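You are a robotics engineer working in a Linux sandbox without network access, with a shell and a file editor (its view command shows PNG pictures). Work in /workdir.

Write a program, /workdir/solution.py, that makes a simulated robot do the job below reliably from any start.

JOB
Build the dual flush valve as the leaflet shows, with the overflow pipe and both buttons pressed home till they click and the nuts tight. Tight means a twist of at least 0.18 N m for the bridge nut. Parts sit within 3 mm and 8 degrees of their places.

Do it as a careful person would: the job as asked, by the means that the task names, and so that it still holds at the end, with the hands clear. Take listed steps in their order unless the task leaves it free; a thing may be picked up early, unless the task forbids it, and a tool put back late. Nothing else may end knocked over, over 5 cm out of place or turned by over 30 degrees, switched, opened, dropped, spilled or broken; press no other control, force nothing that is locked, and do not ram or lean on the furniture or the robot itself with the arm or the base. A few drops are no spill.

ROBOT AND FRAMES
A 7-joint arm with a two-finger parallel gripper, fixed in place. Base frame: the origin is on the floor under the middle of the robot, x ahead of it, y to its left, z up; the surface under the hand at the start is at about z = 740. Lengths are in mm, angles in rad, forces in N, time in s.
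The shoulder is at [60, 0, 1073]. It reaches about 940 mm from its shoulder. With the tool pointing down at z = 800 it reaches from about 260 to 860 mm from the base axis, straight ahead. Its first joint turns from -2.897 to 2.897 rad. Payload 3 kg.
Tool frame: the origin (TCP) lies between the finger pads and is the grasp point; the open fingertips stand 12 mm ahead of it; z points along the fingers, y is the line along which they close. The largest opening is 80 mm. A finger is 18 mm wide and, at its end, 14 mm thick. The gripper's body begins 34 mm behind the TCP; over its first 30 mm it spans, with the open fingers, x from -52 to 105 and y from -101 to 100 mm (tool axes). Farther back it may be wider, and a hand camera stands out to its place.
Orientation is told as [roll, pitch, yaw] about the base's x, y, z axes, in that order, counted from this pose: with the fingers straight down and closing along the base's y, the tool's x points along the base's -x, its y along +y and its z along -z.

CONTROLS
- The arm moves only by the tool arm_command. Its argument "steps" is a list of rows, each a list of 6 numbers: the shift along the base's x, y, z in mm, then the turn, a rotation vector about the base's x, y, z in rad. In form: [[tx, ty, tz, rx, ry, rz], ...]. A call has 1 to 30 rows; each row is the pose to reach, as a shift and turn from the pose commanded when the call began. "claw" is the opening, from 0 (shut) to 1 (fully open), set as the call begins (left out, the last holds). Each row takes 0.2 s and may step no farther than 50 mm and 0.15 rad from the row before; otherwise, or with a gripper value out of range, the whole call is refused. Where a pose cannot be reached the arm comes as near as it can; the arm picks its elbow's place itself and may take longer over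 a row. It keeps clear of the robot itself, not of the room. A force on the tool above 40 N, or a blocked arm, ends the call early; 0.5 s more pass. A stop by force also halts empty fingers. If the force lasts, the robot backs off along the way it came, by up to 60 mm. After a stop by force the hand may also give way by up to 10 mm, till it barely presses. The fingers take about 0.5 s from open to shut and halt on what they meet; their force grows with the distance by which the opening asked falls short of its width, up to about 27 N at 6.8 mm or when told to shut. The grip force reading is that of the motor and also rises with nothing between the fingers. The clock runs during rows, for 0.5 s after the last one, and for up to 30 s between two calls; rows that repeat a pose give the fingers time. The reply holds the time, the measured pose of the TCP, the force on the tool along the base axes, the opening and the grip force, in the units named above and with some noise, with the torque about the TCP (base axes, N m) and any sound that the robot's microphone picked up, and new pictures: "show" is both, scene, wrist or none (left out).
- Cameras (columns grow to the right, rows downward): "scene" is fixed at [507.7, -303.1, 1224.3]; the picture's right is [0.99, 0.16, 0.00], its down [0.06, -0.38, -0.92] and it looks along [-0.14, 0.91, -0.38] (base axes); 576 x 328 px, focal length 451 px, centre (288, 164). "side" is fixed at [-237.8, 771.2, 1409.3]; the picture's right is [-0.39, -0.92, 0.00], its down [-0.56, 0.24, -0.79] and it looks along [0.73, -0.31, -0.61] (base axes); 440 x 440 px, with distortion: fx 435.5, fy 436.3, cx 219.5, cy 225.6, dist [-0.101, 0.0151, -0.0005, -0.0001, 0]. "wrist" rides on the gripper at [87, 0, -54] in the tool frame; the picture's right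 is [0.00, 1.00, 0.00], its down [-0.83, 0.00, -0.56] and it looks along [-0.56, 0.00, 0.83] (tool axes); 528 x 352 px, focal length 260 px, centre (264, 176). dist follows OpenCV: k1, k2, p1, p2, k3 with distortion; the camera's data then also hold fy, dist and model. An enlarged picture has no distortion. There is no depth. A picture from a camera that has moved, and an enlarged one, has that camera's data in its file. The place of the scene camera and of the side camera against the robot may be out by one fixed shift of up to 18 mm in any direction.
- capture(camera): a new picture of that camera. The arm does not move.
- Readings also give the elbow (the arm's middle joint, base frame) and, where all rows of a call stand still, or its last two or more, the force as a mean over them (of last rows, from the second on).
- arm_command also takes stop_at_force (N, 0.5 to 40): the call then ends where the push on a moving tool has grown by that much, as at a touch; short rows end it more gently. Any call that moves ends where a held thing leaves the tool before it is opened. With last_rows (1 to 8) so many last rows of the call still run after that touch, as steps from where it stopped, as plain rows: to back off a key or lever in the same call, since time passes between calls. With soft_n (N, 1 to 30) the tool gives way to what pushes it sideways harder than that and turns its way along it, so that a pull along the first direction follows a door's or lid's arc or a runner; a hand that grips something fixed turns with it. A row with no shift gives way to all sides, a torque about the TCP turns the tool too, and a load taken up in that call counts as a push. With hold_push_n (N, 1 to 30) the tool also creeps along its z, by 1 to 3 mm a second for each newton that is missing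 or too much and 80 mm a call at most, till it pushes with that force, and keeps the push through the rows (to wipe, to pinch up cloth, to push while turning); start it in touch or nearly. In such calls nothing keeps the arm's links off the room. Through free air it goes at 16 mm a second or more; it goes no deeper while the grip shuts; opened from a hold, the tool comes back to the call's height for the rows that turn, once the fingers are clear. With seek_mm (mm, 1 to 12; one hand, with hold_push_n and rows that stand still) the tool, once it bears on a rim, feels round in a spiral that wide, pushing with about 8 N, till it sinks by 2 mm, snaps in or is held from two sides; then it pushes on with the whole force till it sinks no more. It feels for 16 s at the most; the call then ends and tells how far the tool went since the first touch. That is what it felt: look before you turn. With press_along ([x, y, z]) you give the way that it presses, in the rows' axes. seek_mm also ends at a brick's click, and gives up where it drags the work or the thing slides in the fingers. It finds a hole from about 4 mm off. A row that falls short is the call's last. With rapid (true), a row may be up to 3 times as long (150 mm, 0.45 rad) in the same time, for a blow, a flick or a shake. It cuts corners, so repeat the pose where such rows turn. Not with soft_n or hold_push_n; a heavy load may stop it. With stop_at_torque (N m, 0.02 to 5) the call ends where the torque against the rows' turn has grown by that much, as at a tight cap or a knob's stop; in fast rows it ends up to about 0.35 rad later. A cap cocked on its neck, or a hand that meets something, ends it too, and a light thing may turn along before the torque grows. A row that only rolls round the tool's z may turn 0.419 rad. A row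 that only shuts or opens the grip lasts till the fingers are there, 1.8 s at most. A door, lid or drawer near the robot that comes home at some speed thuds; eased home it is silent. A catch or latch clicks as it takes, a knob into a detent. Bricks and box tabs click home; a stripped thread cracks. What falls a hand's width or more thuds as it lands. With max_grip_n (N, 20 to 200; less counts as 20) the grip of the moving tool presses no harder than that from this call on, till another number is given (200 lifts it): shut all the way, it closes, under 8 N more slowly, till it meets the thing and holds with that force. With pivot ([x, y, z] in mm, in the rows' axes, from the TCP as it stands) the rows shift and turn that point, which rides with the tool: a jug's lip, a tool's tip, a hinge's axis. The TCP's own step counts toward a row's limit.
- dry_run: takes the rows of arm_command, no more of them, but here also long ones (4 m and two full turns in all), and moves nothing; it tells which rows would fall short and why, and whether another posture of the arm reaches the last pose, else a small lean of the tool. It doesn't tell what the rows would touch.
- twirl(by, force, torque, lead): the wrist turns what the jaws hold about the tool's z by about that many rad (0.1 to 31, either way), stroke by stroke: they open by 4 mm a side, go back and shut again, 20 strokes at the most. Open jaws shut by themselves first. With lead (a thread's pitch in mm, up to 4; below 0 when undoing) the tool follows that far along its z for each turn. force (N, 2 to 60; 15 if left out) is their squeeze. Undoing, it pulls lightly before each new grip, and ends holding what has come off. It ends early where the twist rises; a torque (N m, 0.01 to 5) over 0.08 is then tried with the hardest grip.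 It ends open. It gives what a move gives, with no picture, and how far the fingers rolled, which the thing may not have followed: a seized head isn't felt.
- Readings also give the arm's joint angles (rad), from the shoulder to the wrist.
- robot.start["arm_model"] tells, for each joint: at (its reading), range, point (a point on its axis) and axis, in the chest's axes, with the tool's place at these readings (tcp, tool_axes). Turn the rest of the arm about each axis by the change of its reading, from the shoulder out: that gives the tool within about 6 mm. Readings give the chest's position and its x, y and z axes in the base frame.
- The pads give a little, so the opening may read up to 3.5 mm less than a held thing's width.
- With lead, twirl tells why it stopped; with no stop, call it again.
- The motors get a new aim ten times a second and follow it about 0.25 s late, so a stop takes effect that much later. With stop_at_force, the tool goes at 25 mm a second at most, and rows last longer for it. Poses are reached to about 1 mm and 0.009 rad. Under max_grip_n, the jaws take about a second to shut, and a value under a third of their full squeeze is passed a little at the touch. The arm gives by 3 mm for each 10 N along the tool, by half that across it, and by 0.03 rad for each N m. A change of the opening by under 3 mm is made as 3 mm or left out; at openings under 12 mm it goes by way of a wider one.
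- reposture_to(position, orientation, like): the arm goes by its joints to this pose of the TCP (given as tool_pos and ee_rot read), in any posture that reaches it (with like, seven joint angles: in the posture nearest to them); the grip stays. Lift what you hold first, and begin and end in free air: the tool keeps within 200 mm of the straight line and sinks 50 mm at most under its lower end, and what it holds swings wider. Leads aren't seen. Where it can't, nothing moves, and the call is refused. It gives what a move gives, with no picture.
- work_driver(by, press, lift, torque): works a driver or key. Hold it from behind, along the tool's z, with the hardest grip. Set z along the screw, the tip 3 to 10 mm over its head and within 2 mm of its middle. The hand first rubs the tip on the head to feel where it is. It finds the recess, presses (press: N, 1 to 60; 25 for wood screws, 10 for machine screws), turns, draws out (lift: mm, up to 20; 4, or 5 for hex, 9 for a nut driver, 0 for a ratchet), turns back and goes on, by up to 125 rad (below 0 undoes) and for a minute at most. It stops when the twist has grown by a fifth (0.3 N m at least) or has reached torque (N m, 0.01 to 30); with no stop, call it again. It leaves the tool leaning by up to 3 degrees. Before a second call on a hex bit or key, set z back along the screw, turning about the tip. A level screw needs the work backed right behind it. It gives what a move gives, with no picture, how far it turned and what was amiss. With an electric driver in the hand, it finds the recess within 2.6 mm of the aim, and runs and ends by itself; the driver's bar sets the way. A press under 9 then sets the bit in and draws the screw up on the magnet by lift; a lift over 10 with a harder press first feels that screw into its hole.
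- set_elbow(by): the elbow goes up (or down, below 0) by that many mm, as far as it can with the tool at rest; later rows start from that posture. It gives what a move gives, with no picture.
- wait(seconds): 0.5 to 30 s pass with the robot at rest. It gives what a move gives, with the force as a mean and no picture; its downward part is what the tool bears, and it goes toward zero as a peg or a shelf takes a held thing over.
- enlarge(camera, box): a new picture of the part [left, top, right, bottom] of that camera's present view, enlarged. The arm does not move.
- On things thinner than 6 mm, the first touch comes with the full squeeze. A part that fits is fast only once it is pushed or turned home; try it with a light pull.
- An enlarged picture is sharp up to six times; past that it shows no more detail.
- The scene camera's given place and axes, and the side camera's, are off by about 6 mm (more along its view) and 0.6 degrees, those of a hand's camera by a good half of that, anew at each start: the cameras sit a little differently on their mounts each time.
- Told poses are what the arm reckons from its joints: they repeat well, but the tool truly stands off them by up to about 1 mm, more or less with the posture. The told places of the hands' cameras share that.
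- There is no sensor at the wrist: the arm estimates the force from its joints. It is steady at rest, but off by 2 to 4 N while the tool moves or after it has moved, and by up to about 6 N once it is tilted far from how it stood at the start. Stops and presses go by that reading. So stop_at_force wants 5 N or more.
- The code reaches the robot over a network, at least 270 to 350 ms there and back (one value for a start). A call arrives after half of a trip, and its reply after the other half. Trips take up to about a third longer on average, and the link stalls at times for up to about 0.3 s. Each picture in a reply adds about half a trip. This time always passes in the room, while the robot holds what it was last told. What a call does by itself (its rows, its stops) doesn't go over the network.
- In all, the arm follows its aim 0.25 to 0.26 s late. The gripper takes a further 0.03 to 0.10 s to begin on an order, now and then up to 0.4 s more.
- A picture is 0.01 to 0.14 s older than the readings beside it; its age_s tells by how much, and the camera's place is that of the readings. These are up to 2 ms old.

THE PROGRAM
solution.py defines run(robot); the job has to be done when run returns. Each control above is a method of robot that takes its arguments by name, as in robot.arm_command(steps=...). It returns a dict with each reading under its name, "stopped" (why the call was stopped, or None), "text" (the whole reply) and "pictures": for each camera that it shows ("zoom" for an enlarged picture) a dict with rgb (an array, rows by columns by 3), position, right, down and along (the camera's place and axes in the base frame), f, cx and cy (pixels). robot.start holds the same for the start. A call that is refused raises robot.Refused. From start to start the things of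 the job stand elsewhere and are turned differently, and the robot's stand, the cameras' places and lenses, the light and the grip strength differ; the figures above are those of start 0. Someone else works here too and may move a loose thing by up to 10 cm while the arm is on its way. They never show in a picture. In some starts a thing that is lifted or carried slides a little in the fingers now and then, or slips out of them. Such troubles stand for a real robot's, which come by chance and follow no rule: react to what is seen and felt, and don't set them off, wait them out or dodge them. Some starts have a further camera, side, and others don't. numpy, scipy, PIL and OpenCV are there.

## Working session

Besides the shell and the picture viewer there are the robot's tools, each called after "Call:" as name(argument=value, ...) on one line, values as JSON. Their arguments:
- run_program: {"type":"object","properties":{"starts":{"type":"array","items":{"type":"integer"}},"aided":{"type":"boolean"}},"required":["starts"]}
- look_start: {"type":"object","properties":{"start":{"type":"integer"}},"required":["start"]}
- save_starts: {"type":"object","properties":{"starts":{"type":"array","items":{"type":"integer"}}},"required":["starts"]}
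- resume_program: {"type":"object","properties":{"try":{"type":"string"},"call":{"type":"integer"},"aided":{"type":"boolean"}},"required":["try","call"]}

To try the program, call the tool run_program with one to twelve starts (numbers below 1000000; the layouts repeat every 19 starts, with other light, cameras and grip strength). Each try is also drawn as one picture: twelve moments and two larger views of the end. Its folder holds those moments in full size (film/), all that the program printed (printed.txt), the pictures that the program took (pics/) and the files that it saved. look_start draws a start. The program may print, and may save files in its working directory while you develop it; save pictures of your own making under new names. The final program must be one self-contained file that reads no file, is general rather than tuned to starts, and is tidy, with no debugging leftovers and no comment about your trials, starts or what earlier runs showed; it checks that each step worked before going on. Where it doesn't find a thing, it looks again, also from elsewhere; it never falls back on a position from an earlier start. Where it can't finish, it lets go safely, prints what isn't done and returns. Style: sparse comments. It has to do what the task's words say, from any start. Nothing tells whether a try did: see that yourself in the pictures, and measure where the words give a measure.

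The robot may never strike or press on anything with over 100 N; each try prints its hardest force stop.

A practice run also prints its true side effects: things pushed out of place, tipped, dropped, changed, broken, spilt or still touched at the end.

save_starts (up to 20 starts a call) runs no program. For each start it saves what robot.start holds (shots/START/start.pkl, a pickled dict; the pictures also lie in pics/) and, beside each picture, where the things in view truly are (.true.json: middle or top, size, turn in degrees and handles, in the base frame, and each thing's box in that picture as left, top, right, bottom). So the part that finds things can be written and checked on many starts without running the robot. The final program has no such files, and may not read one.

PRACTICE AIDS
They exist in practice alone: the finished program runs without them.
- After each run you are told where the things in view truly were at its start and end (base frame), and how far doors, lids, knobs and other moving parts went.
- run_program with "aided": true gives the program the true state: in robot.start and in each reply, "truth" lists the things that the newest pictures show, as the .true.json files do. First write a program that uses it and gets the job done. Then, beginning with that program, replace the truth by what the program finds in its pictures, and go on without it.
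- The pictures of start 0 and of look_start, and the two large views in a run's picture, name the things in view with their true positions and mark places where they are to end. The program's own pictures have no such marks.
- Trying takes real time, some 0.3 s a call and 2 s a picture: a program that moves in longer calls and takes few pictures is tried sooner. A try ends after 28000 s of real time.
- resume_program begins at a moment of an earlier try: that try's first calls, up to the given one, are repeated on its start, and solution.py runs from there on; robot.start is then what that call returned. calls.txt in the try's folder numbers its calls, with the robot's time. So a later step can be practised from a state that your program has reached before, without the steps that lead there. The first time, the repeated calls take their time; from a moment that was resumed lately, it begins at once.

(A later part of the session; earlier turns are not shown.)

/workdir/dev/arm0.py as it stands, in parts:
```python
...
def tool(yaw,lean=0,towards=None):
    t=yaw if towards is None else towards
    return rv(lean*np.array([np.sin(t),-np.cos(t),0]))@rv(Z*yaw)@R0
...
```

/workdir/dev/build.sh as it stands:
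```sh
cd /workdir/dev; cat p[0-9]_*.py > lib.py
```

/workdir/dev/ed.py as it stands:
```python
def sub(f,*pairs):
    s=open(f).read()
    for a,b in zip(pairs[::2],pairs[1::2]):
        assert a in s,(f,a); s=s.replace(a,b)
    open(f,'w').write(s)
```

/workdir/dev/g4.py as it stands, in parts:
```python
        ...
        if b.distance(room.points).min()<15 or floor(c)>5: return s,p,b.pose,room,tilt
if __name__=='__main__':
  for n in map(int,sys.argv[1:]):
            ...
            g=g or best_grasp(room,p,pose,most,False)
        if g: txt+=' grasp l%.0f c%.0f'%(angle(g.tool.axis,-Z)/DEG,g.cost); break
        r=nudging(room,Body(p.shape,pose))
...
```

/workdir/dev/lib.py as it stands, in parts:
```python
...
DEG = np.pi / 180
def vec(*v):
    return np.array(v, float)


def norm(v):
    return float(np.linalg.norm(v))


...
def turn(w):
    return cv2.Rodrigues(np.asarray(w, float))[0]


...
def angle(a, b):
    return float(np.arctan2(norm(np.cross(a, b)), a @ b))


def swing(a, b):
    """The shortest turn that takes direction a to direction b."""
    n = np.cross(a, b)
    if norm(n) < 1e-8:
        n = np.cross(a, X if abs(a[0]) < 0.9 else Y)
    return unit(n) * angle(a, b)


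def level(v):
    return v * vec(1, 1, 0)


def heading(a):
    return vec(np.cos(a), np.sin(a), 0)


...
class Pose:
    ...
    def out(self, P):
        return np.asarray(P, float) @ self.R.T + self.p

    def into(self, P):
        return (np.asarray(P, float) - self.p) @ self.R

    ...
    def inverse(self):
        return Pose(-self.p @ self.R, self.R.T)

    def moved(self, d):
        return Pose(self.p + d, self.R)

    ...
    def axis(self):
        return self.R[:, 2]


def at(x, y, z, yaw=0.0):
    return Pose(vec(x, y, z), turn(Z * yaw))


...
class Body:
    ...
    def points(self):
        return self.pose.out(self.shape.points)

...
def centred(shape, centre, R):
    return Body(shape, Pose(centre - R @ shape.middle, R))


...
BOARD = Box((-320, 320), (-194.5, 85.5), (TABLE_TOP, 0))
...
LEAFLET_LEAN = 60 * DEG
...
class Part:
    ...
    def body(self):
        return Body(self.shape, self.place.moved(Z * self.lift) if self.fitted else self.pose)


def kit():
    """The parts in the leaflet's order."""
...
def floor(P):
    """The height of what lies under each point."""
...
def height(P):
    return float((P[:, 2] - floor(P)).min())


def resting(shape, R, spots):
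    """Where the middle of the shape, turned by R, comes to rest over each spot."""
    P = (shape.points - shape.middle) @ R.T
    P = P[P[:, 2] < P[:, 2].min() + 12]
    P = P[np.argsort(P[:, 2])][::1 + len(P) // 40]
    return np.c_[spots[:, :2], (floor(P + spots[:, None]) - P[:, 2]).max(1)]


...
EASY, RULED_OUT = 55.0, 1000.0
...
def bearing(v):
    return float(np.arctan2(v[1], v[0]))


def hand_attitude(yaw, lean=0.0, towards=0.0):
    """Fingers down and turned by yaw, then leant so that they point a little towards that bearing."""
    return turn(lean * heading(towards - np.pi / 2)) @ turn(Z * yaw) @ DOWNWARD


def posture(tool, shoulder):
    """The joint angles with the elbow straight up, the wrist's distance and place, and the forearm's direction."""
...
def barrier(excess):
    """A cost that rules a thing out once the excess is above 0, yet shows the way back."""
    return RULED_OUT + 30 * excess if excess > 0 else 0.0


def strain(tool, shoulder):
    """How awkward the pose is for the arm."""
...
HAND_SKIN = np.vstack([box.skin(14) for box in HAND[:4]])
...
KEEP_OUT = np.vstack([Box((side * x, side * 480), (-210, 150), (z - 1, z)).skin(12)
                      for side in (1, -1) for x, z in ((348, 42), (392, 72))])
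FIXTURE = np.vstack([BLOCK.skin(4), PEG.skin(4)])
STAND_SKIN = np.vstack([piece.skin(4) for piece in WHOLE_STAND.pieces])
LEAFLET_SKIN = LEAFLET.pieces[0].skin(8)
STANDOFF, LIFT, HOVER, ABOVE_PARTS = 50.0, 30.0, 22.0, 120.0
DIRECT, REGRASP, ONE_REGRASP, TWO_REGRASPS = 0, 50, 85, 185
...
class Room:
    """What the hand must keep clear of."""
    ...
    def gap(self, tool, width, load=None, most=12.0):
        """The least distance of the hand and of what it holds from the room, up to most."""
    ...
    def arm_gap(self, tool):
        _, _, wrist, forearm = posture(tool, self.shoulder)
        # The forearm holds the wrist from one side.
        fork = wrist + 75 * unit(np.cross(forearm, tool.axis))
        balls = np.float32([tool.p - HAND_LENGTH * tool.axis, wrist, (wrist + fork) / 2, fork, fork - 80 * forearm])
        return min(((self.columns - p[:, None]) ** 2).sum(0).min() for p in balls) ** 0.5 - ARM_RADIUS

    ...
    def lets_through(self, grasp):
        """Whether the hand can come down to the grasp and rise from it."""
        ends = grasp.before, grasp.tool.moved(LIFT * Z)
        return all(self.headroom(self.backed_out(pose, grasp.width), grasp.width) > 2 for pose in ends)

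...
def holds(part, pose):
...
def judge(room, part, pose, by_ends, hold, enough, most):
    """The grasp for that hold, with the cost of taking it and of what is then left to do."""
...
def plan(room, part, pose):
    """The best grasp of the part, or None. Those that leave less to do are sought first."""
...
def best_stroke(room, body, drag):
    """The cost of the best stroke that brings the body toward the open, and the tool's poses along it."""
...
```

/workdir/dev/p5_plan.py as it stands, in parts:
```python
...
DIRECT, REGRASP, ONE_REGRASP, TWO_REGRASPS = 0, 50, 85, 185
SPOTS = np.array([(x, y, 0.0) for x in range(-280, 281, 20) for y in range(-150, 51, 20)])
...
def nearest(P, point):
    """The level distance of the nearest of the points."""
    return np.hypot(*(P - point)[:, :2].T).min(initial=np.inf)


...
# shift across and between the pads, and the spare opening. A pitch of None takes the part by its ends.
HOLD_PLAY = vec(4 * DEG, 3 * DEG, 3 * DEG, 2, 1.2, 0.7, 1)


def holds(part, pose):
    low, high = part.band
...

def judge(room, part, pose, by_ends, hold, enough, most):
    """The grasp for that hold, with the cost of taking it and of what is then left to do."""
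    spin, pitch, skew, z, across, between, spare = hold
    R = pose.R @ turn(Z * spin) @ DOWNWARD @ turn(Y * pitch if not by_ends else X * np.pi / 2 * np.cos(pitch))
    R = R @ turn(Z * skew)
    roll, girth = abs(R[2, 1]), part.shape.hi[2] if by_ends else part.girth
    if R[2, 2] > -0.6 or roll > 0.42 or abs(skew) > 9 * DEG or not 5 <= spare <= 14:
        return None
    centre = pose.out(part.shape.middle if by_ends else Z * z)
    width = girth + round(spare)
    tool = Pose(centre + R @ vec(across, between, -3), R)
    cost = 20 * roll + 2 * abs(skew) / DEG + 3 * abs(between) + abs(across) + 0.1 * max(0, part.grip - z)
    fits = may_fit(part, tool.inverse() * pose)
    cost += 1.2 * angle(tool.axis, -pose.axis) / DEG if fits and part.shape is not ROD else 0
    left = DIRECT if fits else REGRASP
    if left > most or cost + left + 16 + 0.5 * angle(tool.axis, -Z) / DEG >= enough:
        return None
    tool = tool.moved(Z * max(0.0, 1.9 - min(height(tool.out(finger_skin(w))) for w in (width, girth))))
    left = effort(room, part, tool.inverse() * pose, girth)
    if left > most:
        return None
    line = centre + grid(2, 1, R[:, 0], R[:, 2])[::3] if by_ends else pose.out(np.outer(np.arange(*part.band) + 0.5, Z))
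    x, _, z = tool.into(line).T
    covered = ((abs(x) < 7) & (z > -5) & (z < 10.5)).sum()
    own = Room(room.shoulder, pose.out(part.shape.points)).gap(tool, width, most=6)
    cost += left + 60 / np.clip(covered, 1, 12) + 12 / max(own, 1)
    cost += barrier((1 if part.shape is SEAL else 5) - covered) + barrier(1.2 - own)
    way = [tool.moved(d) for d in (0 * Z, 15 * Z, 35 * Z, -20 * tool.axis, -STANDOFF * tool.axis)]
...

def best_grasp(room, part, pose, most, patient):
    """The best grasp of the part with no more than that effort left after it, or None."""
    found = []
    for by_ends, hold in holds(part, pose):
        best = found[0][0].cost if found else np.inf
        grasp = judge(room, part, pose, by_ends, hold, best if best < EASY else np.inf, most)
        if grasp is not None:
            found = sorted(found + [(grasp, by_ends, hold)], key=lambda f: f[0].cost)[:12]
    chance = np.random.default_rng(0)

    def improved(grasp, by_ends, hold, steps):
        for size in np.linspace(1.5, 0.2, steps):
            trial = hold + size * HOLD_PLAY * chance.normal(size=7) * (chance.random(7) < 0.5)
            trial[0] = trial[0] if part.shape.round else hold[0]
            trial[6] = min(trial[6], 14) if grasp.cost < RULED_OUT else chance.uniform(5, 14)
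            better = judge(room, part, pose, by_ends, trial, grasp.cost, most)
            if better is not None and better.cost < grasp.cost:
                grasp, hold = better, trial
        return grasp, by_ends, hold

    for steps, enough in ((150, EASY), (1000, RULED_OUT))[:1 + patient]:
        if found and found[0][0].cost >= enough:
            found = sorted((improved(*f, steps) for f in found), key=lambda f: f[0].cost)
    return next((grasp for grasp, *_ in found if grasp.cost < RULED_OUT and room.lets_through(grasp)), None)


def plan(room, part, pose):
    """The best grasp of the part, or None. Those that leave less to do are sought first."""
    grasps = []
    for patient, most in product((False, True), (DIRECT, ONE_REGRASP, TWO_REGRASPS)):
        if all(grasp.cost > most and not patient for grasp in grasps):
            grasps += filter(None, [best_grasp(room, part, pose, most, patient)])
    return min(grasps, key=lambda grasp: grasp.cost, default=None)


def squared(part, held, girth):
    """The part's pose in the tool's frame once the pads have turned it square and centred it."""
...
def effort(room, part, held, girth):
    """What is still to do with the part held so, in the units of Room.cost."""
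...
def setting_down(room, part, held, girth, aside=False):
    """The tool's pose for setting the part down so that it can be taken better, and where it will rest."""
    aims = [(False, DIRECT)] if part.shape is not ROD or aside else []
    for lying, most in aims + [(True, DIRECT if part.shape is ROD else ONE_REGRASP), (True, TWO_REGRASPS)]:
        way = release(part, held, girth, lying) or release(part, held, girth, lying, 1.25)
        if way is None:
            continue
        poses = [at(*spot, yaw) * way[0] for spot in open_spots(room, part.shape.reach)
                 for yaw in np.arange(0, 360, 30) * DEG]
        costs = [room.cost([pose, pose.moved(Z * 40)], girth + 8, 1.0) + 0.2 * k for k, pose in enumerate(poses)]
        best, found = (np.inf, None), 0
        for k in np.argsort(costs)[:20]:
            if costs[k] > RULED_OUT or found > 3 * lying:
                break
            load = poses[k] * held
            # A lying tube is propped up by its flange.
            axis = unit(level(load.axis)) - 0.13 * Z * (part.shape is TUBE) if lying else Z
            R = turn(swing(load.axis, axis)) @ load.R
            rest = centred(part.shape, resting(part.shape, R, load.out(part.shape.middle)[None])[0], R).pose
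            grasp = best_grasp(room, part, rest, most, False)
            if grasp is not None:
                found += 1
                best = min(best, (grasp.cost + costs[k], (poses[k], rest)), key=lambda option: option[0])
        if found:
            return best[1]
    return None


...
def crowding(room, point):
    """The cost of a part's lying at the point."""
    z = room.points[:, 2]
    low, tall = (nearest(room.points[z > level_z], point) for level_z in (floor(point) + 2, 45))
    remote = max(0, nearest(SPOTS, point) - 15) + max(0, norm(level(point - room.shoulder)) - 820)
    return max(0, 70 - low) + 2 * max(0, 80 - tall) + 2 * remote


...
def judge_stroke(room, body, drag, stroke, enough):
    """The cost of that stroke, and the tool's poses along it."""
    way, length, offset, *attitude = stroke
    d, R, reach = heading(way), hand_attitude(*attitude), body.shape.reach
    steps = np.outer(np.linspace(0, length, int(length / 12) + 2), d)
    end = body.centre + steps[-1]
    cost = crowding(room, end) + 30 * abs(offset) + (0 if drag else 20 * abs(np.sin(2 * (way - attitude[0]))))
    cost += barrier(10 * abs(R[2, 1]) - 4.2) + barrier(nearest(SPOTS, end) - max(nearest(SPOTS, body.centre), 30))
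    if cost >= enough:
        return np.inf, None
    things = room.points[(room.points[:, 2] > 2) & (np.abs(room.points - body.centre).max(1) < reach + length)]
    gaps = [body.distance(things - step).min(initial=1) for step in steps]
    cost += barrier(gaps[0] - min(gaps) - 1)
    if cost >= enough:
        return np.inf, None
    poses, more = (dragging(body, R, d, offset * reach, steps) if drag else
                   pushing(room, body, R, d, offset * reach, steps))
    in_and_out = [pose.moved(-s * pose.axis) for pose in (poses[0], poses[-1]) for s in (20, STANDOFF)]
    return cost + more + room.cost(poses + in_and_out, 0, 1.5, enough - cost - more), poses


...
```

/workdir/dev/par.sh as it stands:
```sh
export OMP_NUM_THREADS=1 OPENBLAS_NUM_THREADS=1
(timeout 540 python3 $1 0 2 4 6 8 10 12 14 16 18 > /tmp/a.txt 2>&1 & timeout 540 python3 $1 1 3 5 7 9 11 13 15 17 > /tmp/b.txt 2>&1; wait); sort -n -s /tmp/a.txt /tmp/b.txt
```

```bash
cd /workdir/dev; cat > sc.py <<'EOF'
from lib import *
import lib,time,sys
np.set_printoptions(precision=1,suppress=True)
def setup(stand,leaf,leaf_yaw,k,loose=(),yaw=-45):
    jig=at(*stand,749,yaw*DEG); sh=jig.into([60,0,1073]); K=kit()
    for q in K[:k]: q.fitted=True
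    Rz=turn(Z*(leaf_yaw-yaw)*DEG); R=Rz@turn(X*LEAFLET_LEAN)
    c=jig.into([*leaf,873]); foot=level(c)-Rz@vec(0,96,0)-Z*4
    others=[]
    for j,xy in loose: K[j].pose=at(*jig.into([*xy,749])[:2],0); others.append(K[j].body.points)
    room=Room(sh,FIXTURE,STAND_SKIN,KEEP_OUT[(KEEP_OUT[:,0]<0)|(KEEP_OUT[:,1]<45)],Pose(foot,R).out(LEAFLET_SKIN),*[q.body.points for q in K[:k]],*others)
    return jig,room,K[k],foot
def lay(p,xy,R): return centred(p.shape,resting(p.shape,R,vec(*xy,0)[None])[0],R).pose
def A(): return setup((515,543),(675,743),-51,12)
def B(): return setup((480,579),(643,756),-54,1,[(2,(374,544)),(3,(193,602)),(4,(293,666)),(5,(260,748))])
def tube_R(way): return turn(swing(Z,heading(way)-0.13*Z))
def report(room,p,pose,strokes=True):
    t0=time.time(); g=plan(room,p,pose); b=Body(p.shape,pose)
    txt='%s %s r%.0f: '%(p.name,b.centre,norm(level(b.centre-room.shoulder)))+('grasp l%.0f c%.0f'%(angle(g.tool.axis,-Z)/DEG,g.cost) if g else 'none')
    if not g and strokes:
        for drag in (False,True):
            c,P=best_stroke(room,b,drag); txt+=' | drag%d c%.0f'%(drag,c)+(' %s l%.0f'%(P[-1].p-P[0].p,angle(P[0].axis,-Z)/DEG) if P else '')
    print(txt,'%.0fs'%(time.time()-t0),flush=True)
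if __name__=='__main__':
    if sys.argv[1]=='0':
        jig,room,p,foot=A(); print(foot,room.shoulder)
        for xy in (112,102),(62,102),(90,132),(128,102),(160,102),(200,104):
            for flip in (0,1): report(room,p,lay(p,xy,turn(X*np.pi*flip)),not flip)
    else:
        jig,room,p,foot=B(); print(foot,room.shoulder,jig.into([453,789,756]))
        for way in (125,132,140):
            report(room,p,lay(p,jig.into([453,789,756])[:2],tube_R(way*DEG)))
EOF
sh par.sh sc.py; ls ../runs/044_start234/pics/69*.png
```

```text
[-38.3 159.1  -4. ] [  62.2 -705.7  324. ]
large button [112. 102.  -2.] r809: none | drag0 c169 [-38.4   0.1   0. ] l17 | drag1 c1308 [ 16.1 -13.2   0. ] l14 203s
large button [112. 102.  -2.] r809: none 30s
large button [ 62. 102.  -2.] r808: none | drag0 c1762 [51.1 -9.   0. ] l44 | drag1 c1455 [ 44.5 -15.3   0. ] l38 233s
large button [ 62. 102.  -2.] r808: none 22s
[-24.9 145.6  -4. ] [ 112.4 -706.4  324. ] [-167.6  129.4    7. ]
lift tube [-167.6  129.4    7.2] r881: grasp l33 c207 6s
lift tube [-167.6  129.4    7.2] r881: grasp l32 c228 6s
lift tube [-167.6  129.4    7.3] r881: grasp l31 c284 30s
../runs/044_start234/pics/691_zoom.png
../runs/044_start234/pics/695_zoom.png
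```

```bash
cd /workdir/dev; python3 - <<'EOF'
import cv2,numpy as np
def L(f): return cv2.resize(cv2.imread(f),(480,320))
a=[L('../runs/044_start230/pics/%d_zoom.png'%n) for n in (808,850,859,975,1073,1109,1490,1731)]+[L('../runs/044_start234/pics/%d_zoom.png'%n) for n in (273,279,691,695)]
cv2.imwrite('/workdir/v1.png',np.vstack([np.hstack(a[k:k+4]) for k in (0,4,8)]))
EOF
```

```text
(no output)
```

View /workdir/v1.png

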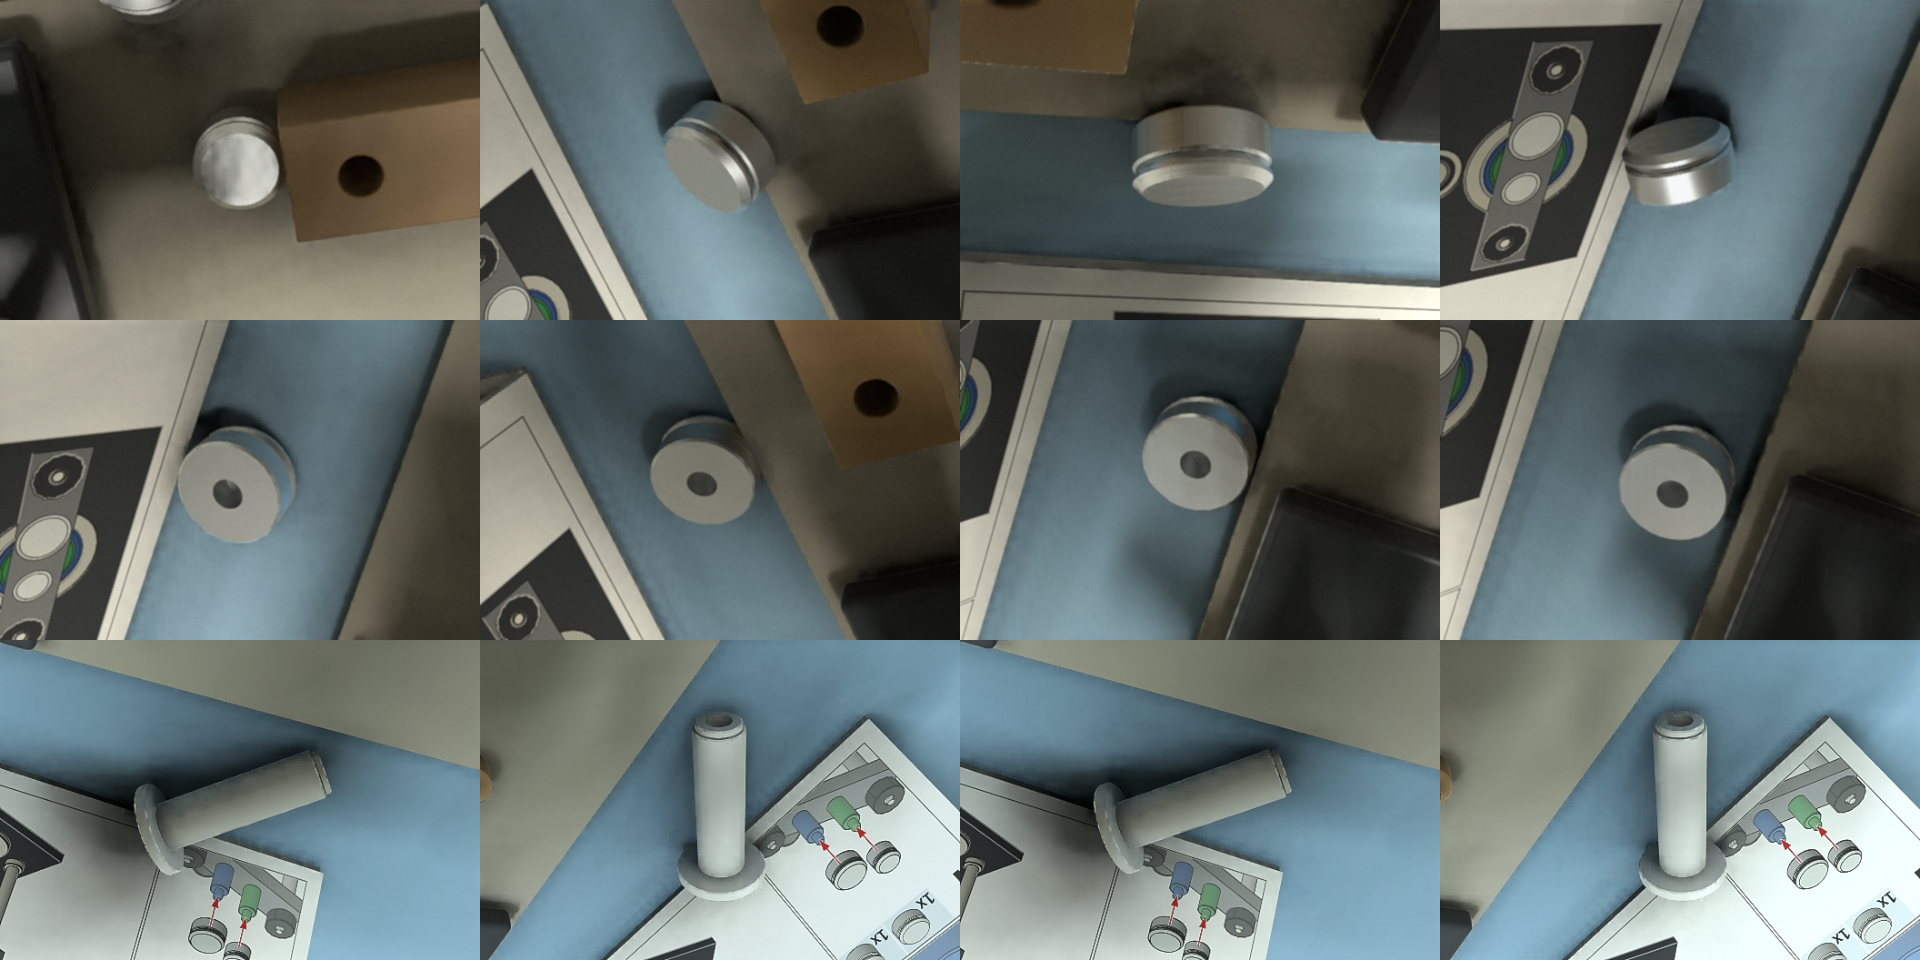

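```bash
cd /workdir/dev; cat > sd.py <<'EOF'
from sc import *
def why(room,p,pose,most):
    found=[]
    for e,h in holds(p,pose):
        g=judge(room,p,pose,e,h,np.inf,most)
        if g: found.append((g.cost,h,g))
    found.sort(key=lambda f:f[0]); print(p.name,Body(p.shape,pose).centre,len(found))
    for c,h,g in found[:4]:
        t=g.tool; way=[t.moved(d) for d in (0*Z,15*Z,35*Z,-20*t.axis,-STANDOFF*t.axis)]
        line=pose.out(np.outer(np.arange(*p.band)+.5,Z)); x,_,z=t.into(line).T
        print('  c%.0f'%c,(h[:2]/DEG).round(),'lean%.0f'%(angle(t.axis,-Z)/DEG),'xdir%.0f'%(bearing(t.R[:,0])/DEG),'strain%.0f far%.0f'%(strain(t,room.shoulder),strain(way[-1],room.shoulder)),'gaps',np.round([room.gap(w,g.width) for w in way]),'floor%.0f'%height(t.out(HAND_SKIN)),'arm%.0f'%room.arm_gap(t),'cov',((abs(x)<7)&(z>-5)&(z<10.5)).sum(),'stretch%.0f'%posture(t,room.shoulder)[1],room.lets_through(g))
if sys.argv[1]=='0':
    jig,room,p,foot=A(); print(len(room.points))
    for xy in (112,102),(160,102),(200,104):
        for flip in (0,1): why(room,p,lay(p,xy,turn(X*np.pi*flip)),TWO_REGRASPS)
    why(room,p,lay(p,(112,94),turn(-X*np.pi/2)),TWO_REGRASPS)
else:
    jig,room,p,foot=B()
    for xy,way in ((-167,129),215),((-142,108),195),((-167,120),235),((-240,108),195),((-240,108),180):
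        why(room,p,lay(p,xy,tube_R(way*DEG)),TWO_REGRASPS)
EOF
time sh par.sh sd.py >/dev/null; cat /tmp/a.txt /tmp/b.txt
```

```text
18041
large button [112. 102.  -2.] 1476
  c2437 [100.  -5.] lean5 xdir-80 strain1115 far7 gaps [5. 5. 5. 5. 5.] floor7 arm-28 cov 7 stretch714 True
  c2451 [100.  -5.] lean5 xdir-80 strain1118 far8 gaps [4. 5. 5. 5. 5.] floor7 arm-29 cov 8 stretch714 True
  c2460 [100. -10.] lean10 xdir-80 strain6 far2 gaps [0. 5. 5. 5. 5.] floor1 arm-32 cov 7 stretch699 True
  c2463 [80. -5.] lean5 xdir-100 strain1108 far8 gaps [11. 12. 12. 11. 11.] floor18 arm-32 cov 7 stretch713 True
large button [112. 102.  -2.] 648
  c3086 [ 230. -140.] lean40 xdir130 strain9 far9 gaps [-13.  -6. -10.  -2.  -0.] floor-18 arm4 cov 0 stretch672 False
  c3086 [ 220. -140.] lean40 xdir140 strain9 far9 gaps [-11.  -2.  -2.  -2.  12.] floor-18 arm20 cov 0 stretch682 False
  c3087 [ 230. -140.] lean40 xdir130 strain9 far9 gaps [-13.  -6. -10.  -2.  -0.] floor-18 arm4 cov 0 stretch672 False
  c3087 [ 220. -140.] lean40 xdir140 strain9 far9 gaps [-11.  -2.  -2.  -2.  12.] floor-18 arm20 cov 0 stretch682 False
large button [160. 102.  -2.] 1476
  c1316 [130. -10.] lean10 xdir-50 strain72 far7 gaps [ 6. 12. 12. 12. 12.] floor8 arm1 cov 0 stretch711 True
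  c1316 [130. -10.] lean10 xdir-50 strain72 far7 gaps [ 6. 12. 12. 12. 12.] floor8 arm1 cov 0 stretch711 True
  c1357 [150. -25.] lean25 xdir-30 strain45 far10 gaps [ 2. 11. 12.  9. 12.] floor8 arm40 cov 0 stretch708 True
  c1358 [150. -25.] lean25 xdir-30 strain45 far10 gaps [ 2. 11. 12.  9. 12.] floor8 arm40 cov 0 stretch708 True
large button [160. 102.  -2.] 648
  c1459 [390. 155.] lean25 xdir-30 strain45 far10 gaps [ 2. 11. 12.  9. 12.] floor8 arm40 cov 0 stretch708 True
  c1460 [390. 155.] lean25 xdir-30 strain45 far10 gaps [ 2. 11. 12.  9. 12.] floor8 arm40 cov 0 stretch708 True
  c2530 [390. 150.] lean30 xdir-30 strain21 far9 gaps [ 2.  7. 12.  9. 12.] floor-1 arm51 cov 0 stretch706 True
  c2531 [390. 150.] lean30 xdir-30 strain21 far9 gaps [ 2.  7. 12.  9. 12.] floor-1 arm51 cov 0 stretch706 True
large button [200. 104.  -2.] 1476
  c1207 [270.  10.] lean10 xdir90 strain70 far10 gaps [ 4.  8.  8.  8. 11.] floor4 arm-8 cov 7 stretch710 True
  c1210 [270.  10.] lean10 xdir90 strain70 far10 gaps [ 4.  8.  8.  8. 11.] floor4 arm-8 cov 7 stretch711 True
  c1247 [260.  10.] lean10 xdir80 strain64 far10 gaps [ 4. 12. 12. 12. 12.] floor4 arm-13 cov 7 stretch710 True
  c1251 [260.  10.] lean10 xdir80 strain65 far10 gaps [ 4. 12. 12. 12. 12.] floor4 arm-13 cov 7 stretch710 True
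large button [200. 104.  -2.] 648
  c1401 [430. 155.] lean25 xdir-70 strain4 far3 gaps [-0. -1. 12.  8. 12.] floor-3 arm3 cov 6 stretch683 True
  c1402 [430. 155.] lean25 xdir-70 strain4 far3 gaps [-0. -1. 12.  8. 12.] floor-3 arm3 cov 6 stretch683 True
  c1413 [420. 155.] lean25 xdir-60 strain6 far4 gaps [ 9. 12. 12. 12. 12.] floor4 arm23 cov 0 stretch689 True
  c1414 [420. 155.] lean25 xdir-60 strain6 far4 gaps [ 9. 12. 12. 12. 12.] floor4 arm23 cov 0 stretch689 True
large button [112.  94.   6.] 419
  c1273 [ 100. -100.] lean14 xdir-92 strain7 far3 gaps [ 6. 11. 11. 12. 12.] floor23 arm-9 cov 6 stretch698 True
  c1295 [ 100. -105.] lean18 xdir-93 strain2 far2 gaps [4. 6. 6. 5. 5.] floor18 arm-11 cov 12 stretch678 True
  c1328 [ 100. -105.] lean18 xdir-93 strain3 far2 gaps [ 5. 10. 10. 10. 11.] floor17 arm-15 cov 6 stretch684 True
  c1361 [ 110. -100.] lean22 xdir-93 strain10 far6 gaps [ 6. 12. 12. 12. 12.] floor10 arm13 cov 1 stretch703 True
lift tube [-167.   129.     7.2] 784
  c1765 [195. -75.] lean30 xdir30 strain1562 far42 gaps [ 6. 12. 12.  9. 12.] floor3 arm10 cov 10 stretch736 True
  c1767 [375.  75.] lean30 xdir-150 strain1564 far44 gaps [ 6. 12. 12.  9. 12.] floor3 arm10 cov 10 stretch736 True
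  c1772 [195. -80.] lean26 xdir31 strain1584 far53 gaps [ 5. 12. 12. 12. 12.] floor6 arm3 cov 10 stretch737 True
  c1773 [375.  80.] lean26 xdir-149 strain1586 far55 gaps [ 5. 12. 12. 12. 12.] floor6 arm3 cov 10 stretch737 True
lift tube [-142.   108.     7.2] 794
  c2476 [ 175. -100.] lean20 xdir18 strain1097 far5 gaps [12. 12. 12. 12. 12.] floor21 arm2 cov 0 stretch713 True
  c2477 [355. 100.] lean20 xdir-162 strain1099 far7 gaps [12. 12. 12. 12. 12.] floor21 arm2 cov 0 stretch713 True
  c2480 [175. -95.] lean20 xdir17 strain1101 far5 gaps [12. 12. 12. 12. 12.] floor21 arm9 cov 0 stretch713 True
  c2482 [355.  95.] lean20 xdir-163 strain1103 far7 gaps [12. 12. 12. 12. 12.] floor21 arm9 cov 0 stretch713 True
lift tube [-167.   120.    10.6] 781
  c1286 [215. -75.] lean30 xdir50 strain32 far6 gaps [1. 2. 5. 1. 1.] floor3 arm20 cov 14 stretch707 True
  c1287 [395.  75.] lean30 xdir-130 strain33 far6 gaps [1. 2. 5. 1. 1.] floor3 arm20 cov 14 stretch707 True
  c1288 [215. -70.] lean34 xdir48 strain12 far7 gaps [ 1.  8. 11.  8.  9.] floor0 arm19 cov 12 stretch705 True
  c1358 [225. -60.] lean39 xdir49 strain44 far7 gaps [ 5. 12. 12. 12. 12.] floor14 arm25 cov 0 stretch708 True
lift tube [-240.   108.     7.2] 794
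  c4317 [ 175. -105.] lean21 xdir20 strain1713 far1222 gaps [12. 12. 12. 12. 12.] floor18 arm38 cov 0 stretch743 True
  c4321 [355. 105.] lean21 xdir-160 strain1715 far1224 gaps [12. 12. 12. 12. 12.] floor18 arm38 cov 0 stretch743 True
  c4333 [ 175. -100.] lean20 xdir18 strain1720 far1232 gaps [12. 12. 12. 12. 12.] floor20 arm30 cov 0 stretch743 True
  c4337 [355. 100.] lean20 xdir-162 strain1722 far1234 gaps [12. 12. 12. 12. 12.] floor20 arm30 cov 0 stretch743 True
lift tube [-240.   108.     7.2] 794
  c2835 [ 160. -125.] lean33 xdir13 strain1446 far13 gaps [12. 12. 12. 12. 12.] floor10 arm19 cov 0 stretch730 True
  c2836 [340. 125.] lean33 xdir-167 strain1448 far14 gaps [12. 12. 12. 12. 12.] floor10 arm19 cov 0 stretch730 True
  c2838 [ 160. -120.] lean29 xdir11 strain1451 far12 gaps [12. 12. 12. 12. 12.] floor13 arm27 cov 0 stretch730 True
  c2840 [340. 120.] lean29 xdir-169 strain1453 far13 gaps [12. 12. 12. 12. 12.] floor13 arm27 cov 0 stretch730 True
real	0m18.630s
user	0m26.782s
sys	0m0.178s
```

```bash
cd /workdir/dev; mkdir -p v10; cp p[0-9]_*.py v10/; python - <<'EOF'
from ed import sub
sub('p5_plan.py',
'''HOLD_PLAY = vec(4 * DEG, 3 * DEG, 3 * DEG, 2, 1.2, 0.7, 1)
''','''HOLD_PLAY = vec(4 * DEG, 3 * DEG, 3 * DEG, 2, 1.2, 0.7, 1)
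# How hard a grasp is sought. A bold one may be far from square: the closing pads turn the part.
QUICK, PATIENT, BOLD = range(3)
''',
'''def judge(room, part, pose, by_ends, hold, enough, most):''','''def judge(room, part, pose, by_ends, hold, enough, most, bold=False):''',
'''    if R[2, 2] > -0.6 or roll > 0.42 or abs(skew) > 9 * DEG or not 5 <= spare <= 14:
        return None
    centre = pose.out(part.shape.middle if by_ends else Z * z)
    width = girth + round(spare)
''','''    bold = bold and part.shape.round and not by_ends
    askew = abs(R[:, 1] @ pose.axis) if bold else abs(skew)
    most_askew = 0.16 if not bold else 0.5 if abs(pose.axis[2]) < 0.3 and part.shape.hi[2] > 50 else 0.22
    if R[2, 2] > -0.6 or roll > 0.42 or askew > most_askew or not 5 <= spare <= 14:
        return None
    centre = pose.out(part.shape.middle if by_ends else Z * z)
    width = girth + round(spare + 30 * max(0, askew - 0.16))
''',
'''    cost = 20 * roll + 2 * abs(skew) / DEG +''','''    cost = 20 * roll + 2 * askew / DEG +''',
'''    left = effort(room, part, tool.inverse() * pose, girth)
    if left > most:''','''    held = tool.inverse() * pose
    left = effort(room, part, squared(part, held, girth) if bold else held, girth)
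    if left > most:''',
'''def best_grasp(room, part, pose, most, patient):''','''def best_grasp(room, part, pose, most, zeal=QUICK):''',
'''    found = []
    for by_ends, hold in holds(part, pose):
        best = found[0][0].cost if found else np.inf
        grasp = judge(room, part, pose, by_ends, hold, best if best < EASY else np.inf, most)
''','''    found, bold = [], zeal == BOLD
    for (by_ends, hold), skew in product(holds(part, pose), (-25, 25) if bold else (0,)):
        best, hold = found[0][0].cost if found else np.inf, hold + np.eye(7)[2] * skew * DEG
        grasp = judge(room, part, pose, by_ends, hold, best if best < EASY else np.inf, most, bold)
''',
'''trial, grasp.cost, most)''','''trial, grasp.cost, most, bold)''',
'''((150, EASY), (1000, RULED_OUT))[:1 + patient]''','''((150, EASY), (1000, RULED_OUT))[:1 + zeal]''',
'''    for patient, most in product((False, True), (DIRECT, ONE_REGRASP, TWO_REGRASPS)):
        if all(grasp.cost > most and not patient for grasp in grasps):
            grasps += filter(None, [best_grasp(room, part, pose, most, patient)])
''','''    for zeal, most in product((QUICK, PATIENT), (DIRECT, ONE_REGRASP, TWO_REGRASPS)):
        if all(grasp.cost > most and zeal == QUICK for grasp in grasps):
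            grasps += filter(None, [best_grasp(room, part, pose, most, zeal)])
''',
'''best_grasp(room, part, rest, most, False)''','''best_grasp(room, part, rest, most)''',
'''    return max(0, 70 - low) + 2 * max(0, 80 - tall) + 2 * remote
''','''    out = bearing(point - room.shoulder)
    shadow = max(0, 20 - room.arm_gap(Pose(point, hand_attitude(out, 15 * DEG, out))))
    return max(0, 70 - low) + 2 * max(0, 80 - tall) + 2 * remote + 2 * shadow
''',
'''barrier(nearest(SPOTS, end) - max(nearest(SPOTS, body.centre), 30))
    if cost >= enough:
        return np.inf, None
    things = room.points[(room.points[:, 2] > 2) & (np.abs(room.points - body.centre).max(1) < reach + length)]
''','''barrier(nearest(SPOTS, end) - max(nearest(SPOTS, body.centre) + 8, 30))
    if body.pose.p[2] < 0 and abs(body.pose.axis[2]) > 0.98 or floor(body.centre) < 0 and not drag:
        # It can't climb the board's edge.
        cost += barrier(end[1] < BOARD.hi[1] + 0.7 * reach and body.centre[1] > BOARD.hi[1])
    if cost >= enough:
        return np.inf, None
    along, aside, up = turn(Z * way).T @ (room.columns - body.centre[:, None])
    things = room.points[(room.points[:, 2] > 2) & (np.hypot(aside, up) < reach + 1)
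                         & (abs(along - length / 2) < reach + length / 2)]
''')
sub('p5_plan.py','''    if body.pose.p[2] < 0 and abs(body.pose.axis[2]) > 0.98 or floor(body.centre) < 0 and not drag:
        # It can't climb the board's edge.
        cost += barrier(end[1] < BOARD.hi[1] + 0.7 * reach and body.centre[1] > BOARD.hi[1])
''','''    if reach < 40 and body.centre[1] > BOARD.hi[1]:
        # It can't climb the board's edge.
        cost += barrier(min(BOARD.hi[1] + 0.8 * reach, body.centre[1]) - end[1])
''')
EOF
sh build.sh; cat > se.py <<'EOF'
from sc import *
def bold(room,p,pose):
    t0=time.time(); g=best_grasp(room,p,pose,TWO_REGRASPS,BOLD)
    print(p.name,Body(p.shape,pose).centre,pose.axis,'BOLD',g and 'l%.0f c%.0f askew%.0f w%d'%(angle(g.tool.axis,-Z)/DEG,g.cost,np.arcsin(abs(g.tool.R[:,1]@pose.axis))/DEG,g.width),'%.0fs'%(time.time()-t0),flush=True); return g
def strokes(room,p,pose,drags=(0,1)):
    for drag in drags:
        t0=time.time(); c,P=best_stroke(room,Body(p.shape,pose),drag); print('   drag%d c%.0f'%(drag,c)+(' %s l%.0f'%(P[-1].p-P[0].p,angle(P[0].axis,-Z)/DEG) if P else ''),'%.0fs'%(time.time()-t0),flush=True)
if __name__=='__main__':
  if sys.argv[1]=='0':
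    jig,room,p,foot=A()
    bold(room,p,lay(p,(112,94),turn(-X*np.pi/2)))
    for xy in (112,102),(200,104):
        pose=lay(p,xy,turn(X*np.pi)); bold(room,p,pose) or strokes(room,p,pose)
  else:
    jig,room,p,foot=B()
    for xy,way in ((-167,129),215),((-167,129),205),((-142,108),195):
        bold(room,p,lay(p,xy,tube_R(way*DEG)))
    jig,room,p,foot=A(); pose=lay(p,(62,102),turn(X*np.pi)); strokes(room,p,pose)
EOF
time sh par.sh se.py >/dev/null; cat /tmp/a.txt /tmp/b.txt
```

```text
large button [112.  94.   6.] [0. 1. 0.] BOLD None 0s
large button [112. 102.  -2.] [ 0. -0. -1.] BOLD None 11s
   drag0 c298 [-37.8   5.    0. ] l15 20s
   drag1 c315 [20.   0.1  0. ] l19 9s
large button [200. 104.  -2.] [ 0. -0. -1.] BOLD None 14s
   drag0 c149 [66.1  0.1  0. ] l10 15s
   drag1 c177 [62.4 -0.   0. ] l21 7s
lift tube [-167.   129.     7.2] [-0.8 -0.6 -0.1] BOLD l40 c350 askew30 w43 14s
lift tube [-167.   129.     7.2] [-0.9 -0.4 -0.1] BOLD None 14s
lift tube [-142.   108.     7.2] [-1.  -0.3 -0.1] BOLD l29 c282 askew7 w33 12s
   drag0 c1520 [-26.6   2.9   0. ] l28 24s
   drag1 c1504 [-20.   1.   0.] l31 13s
real	1m17.501s
user	2m31.693s
sys	0m0.550s
```

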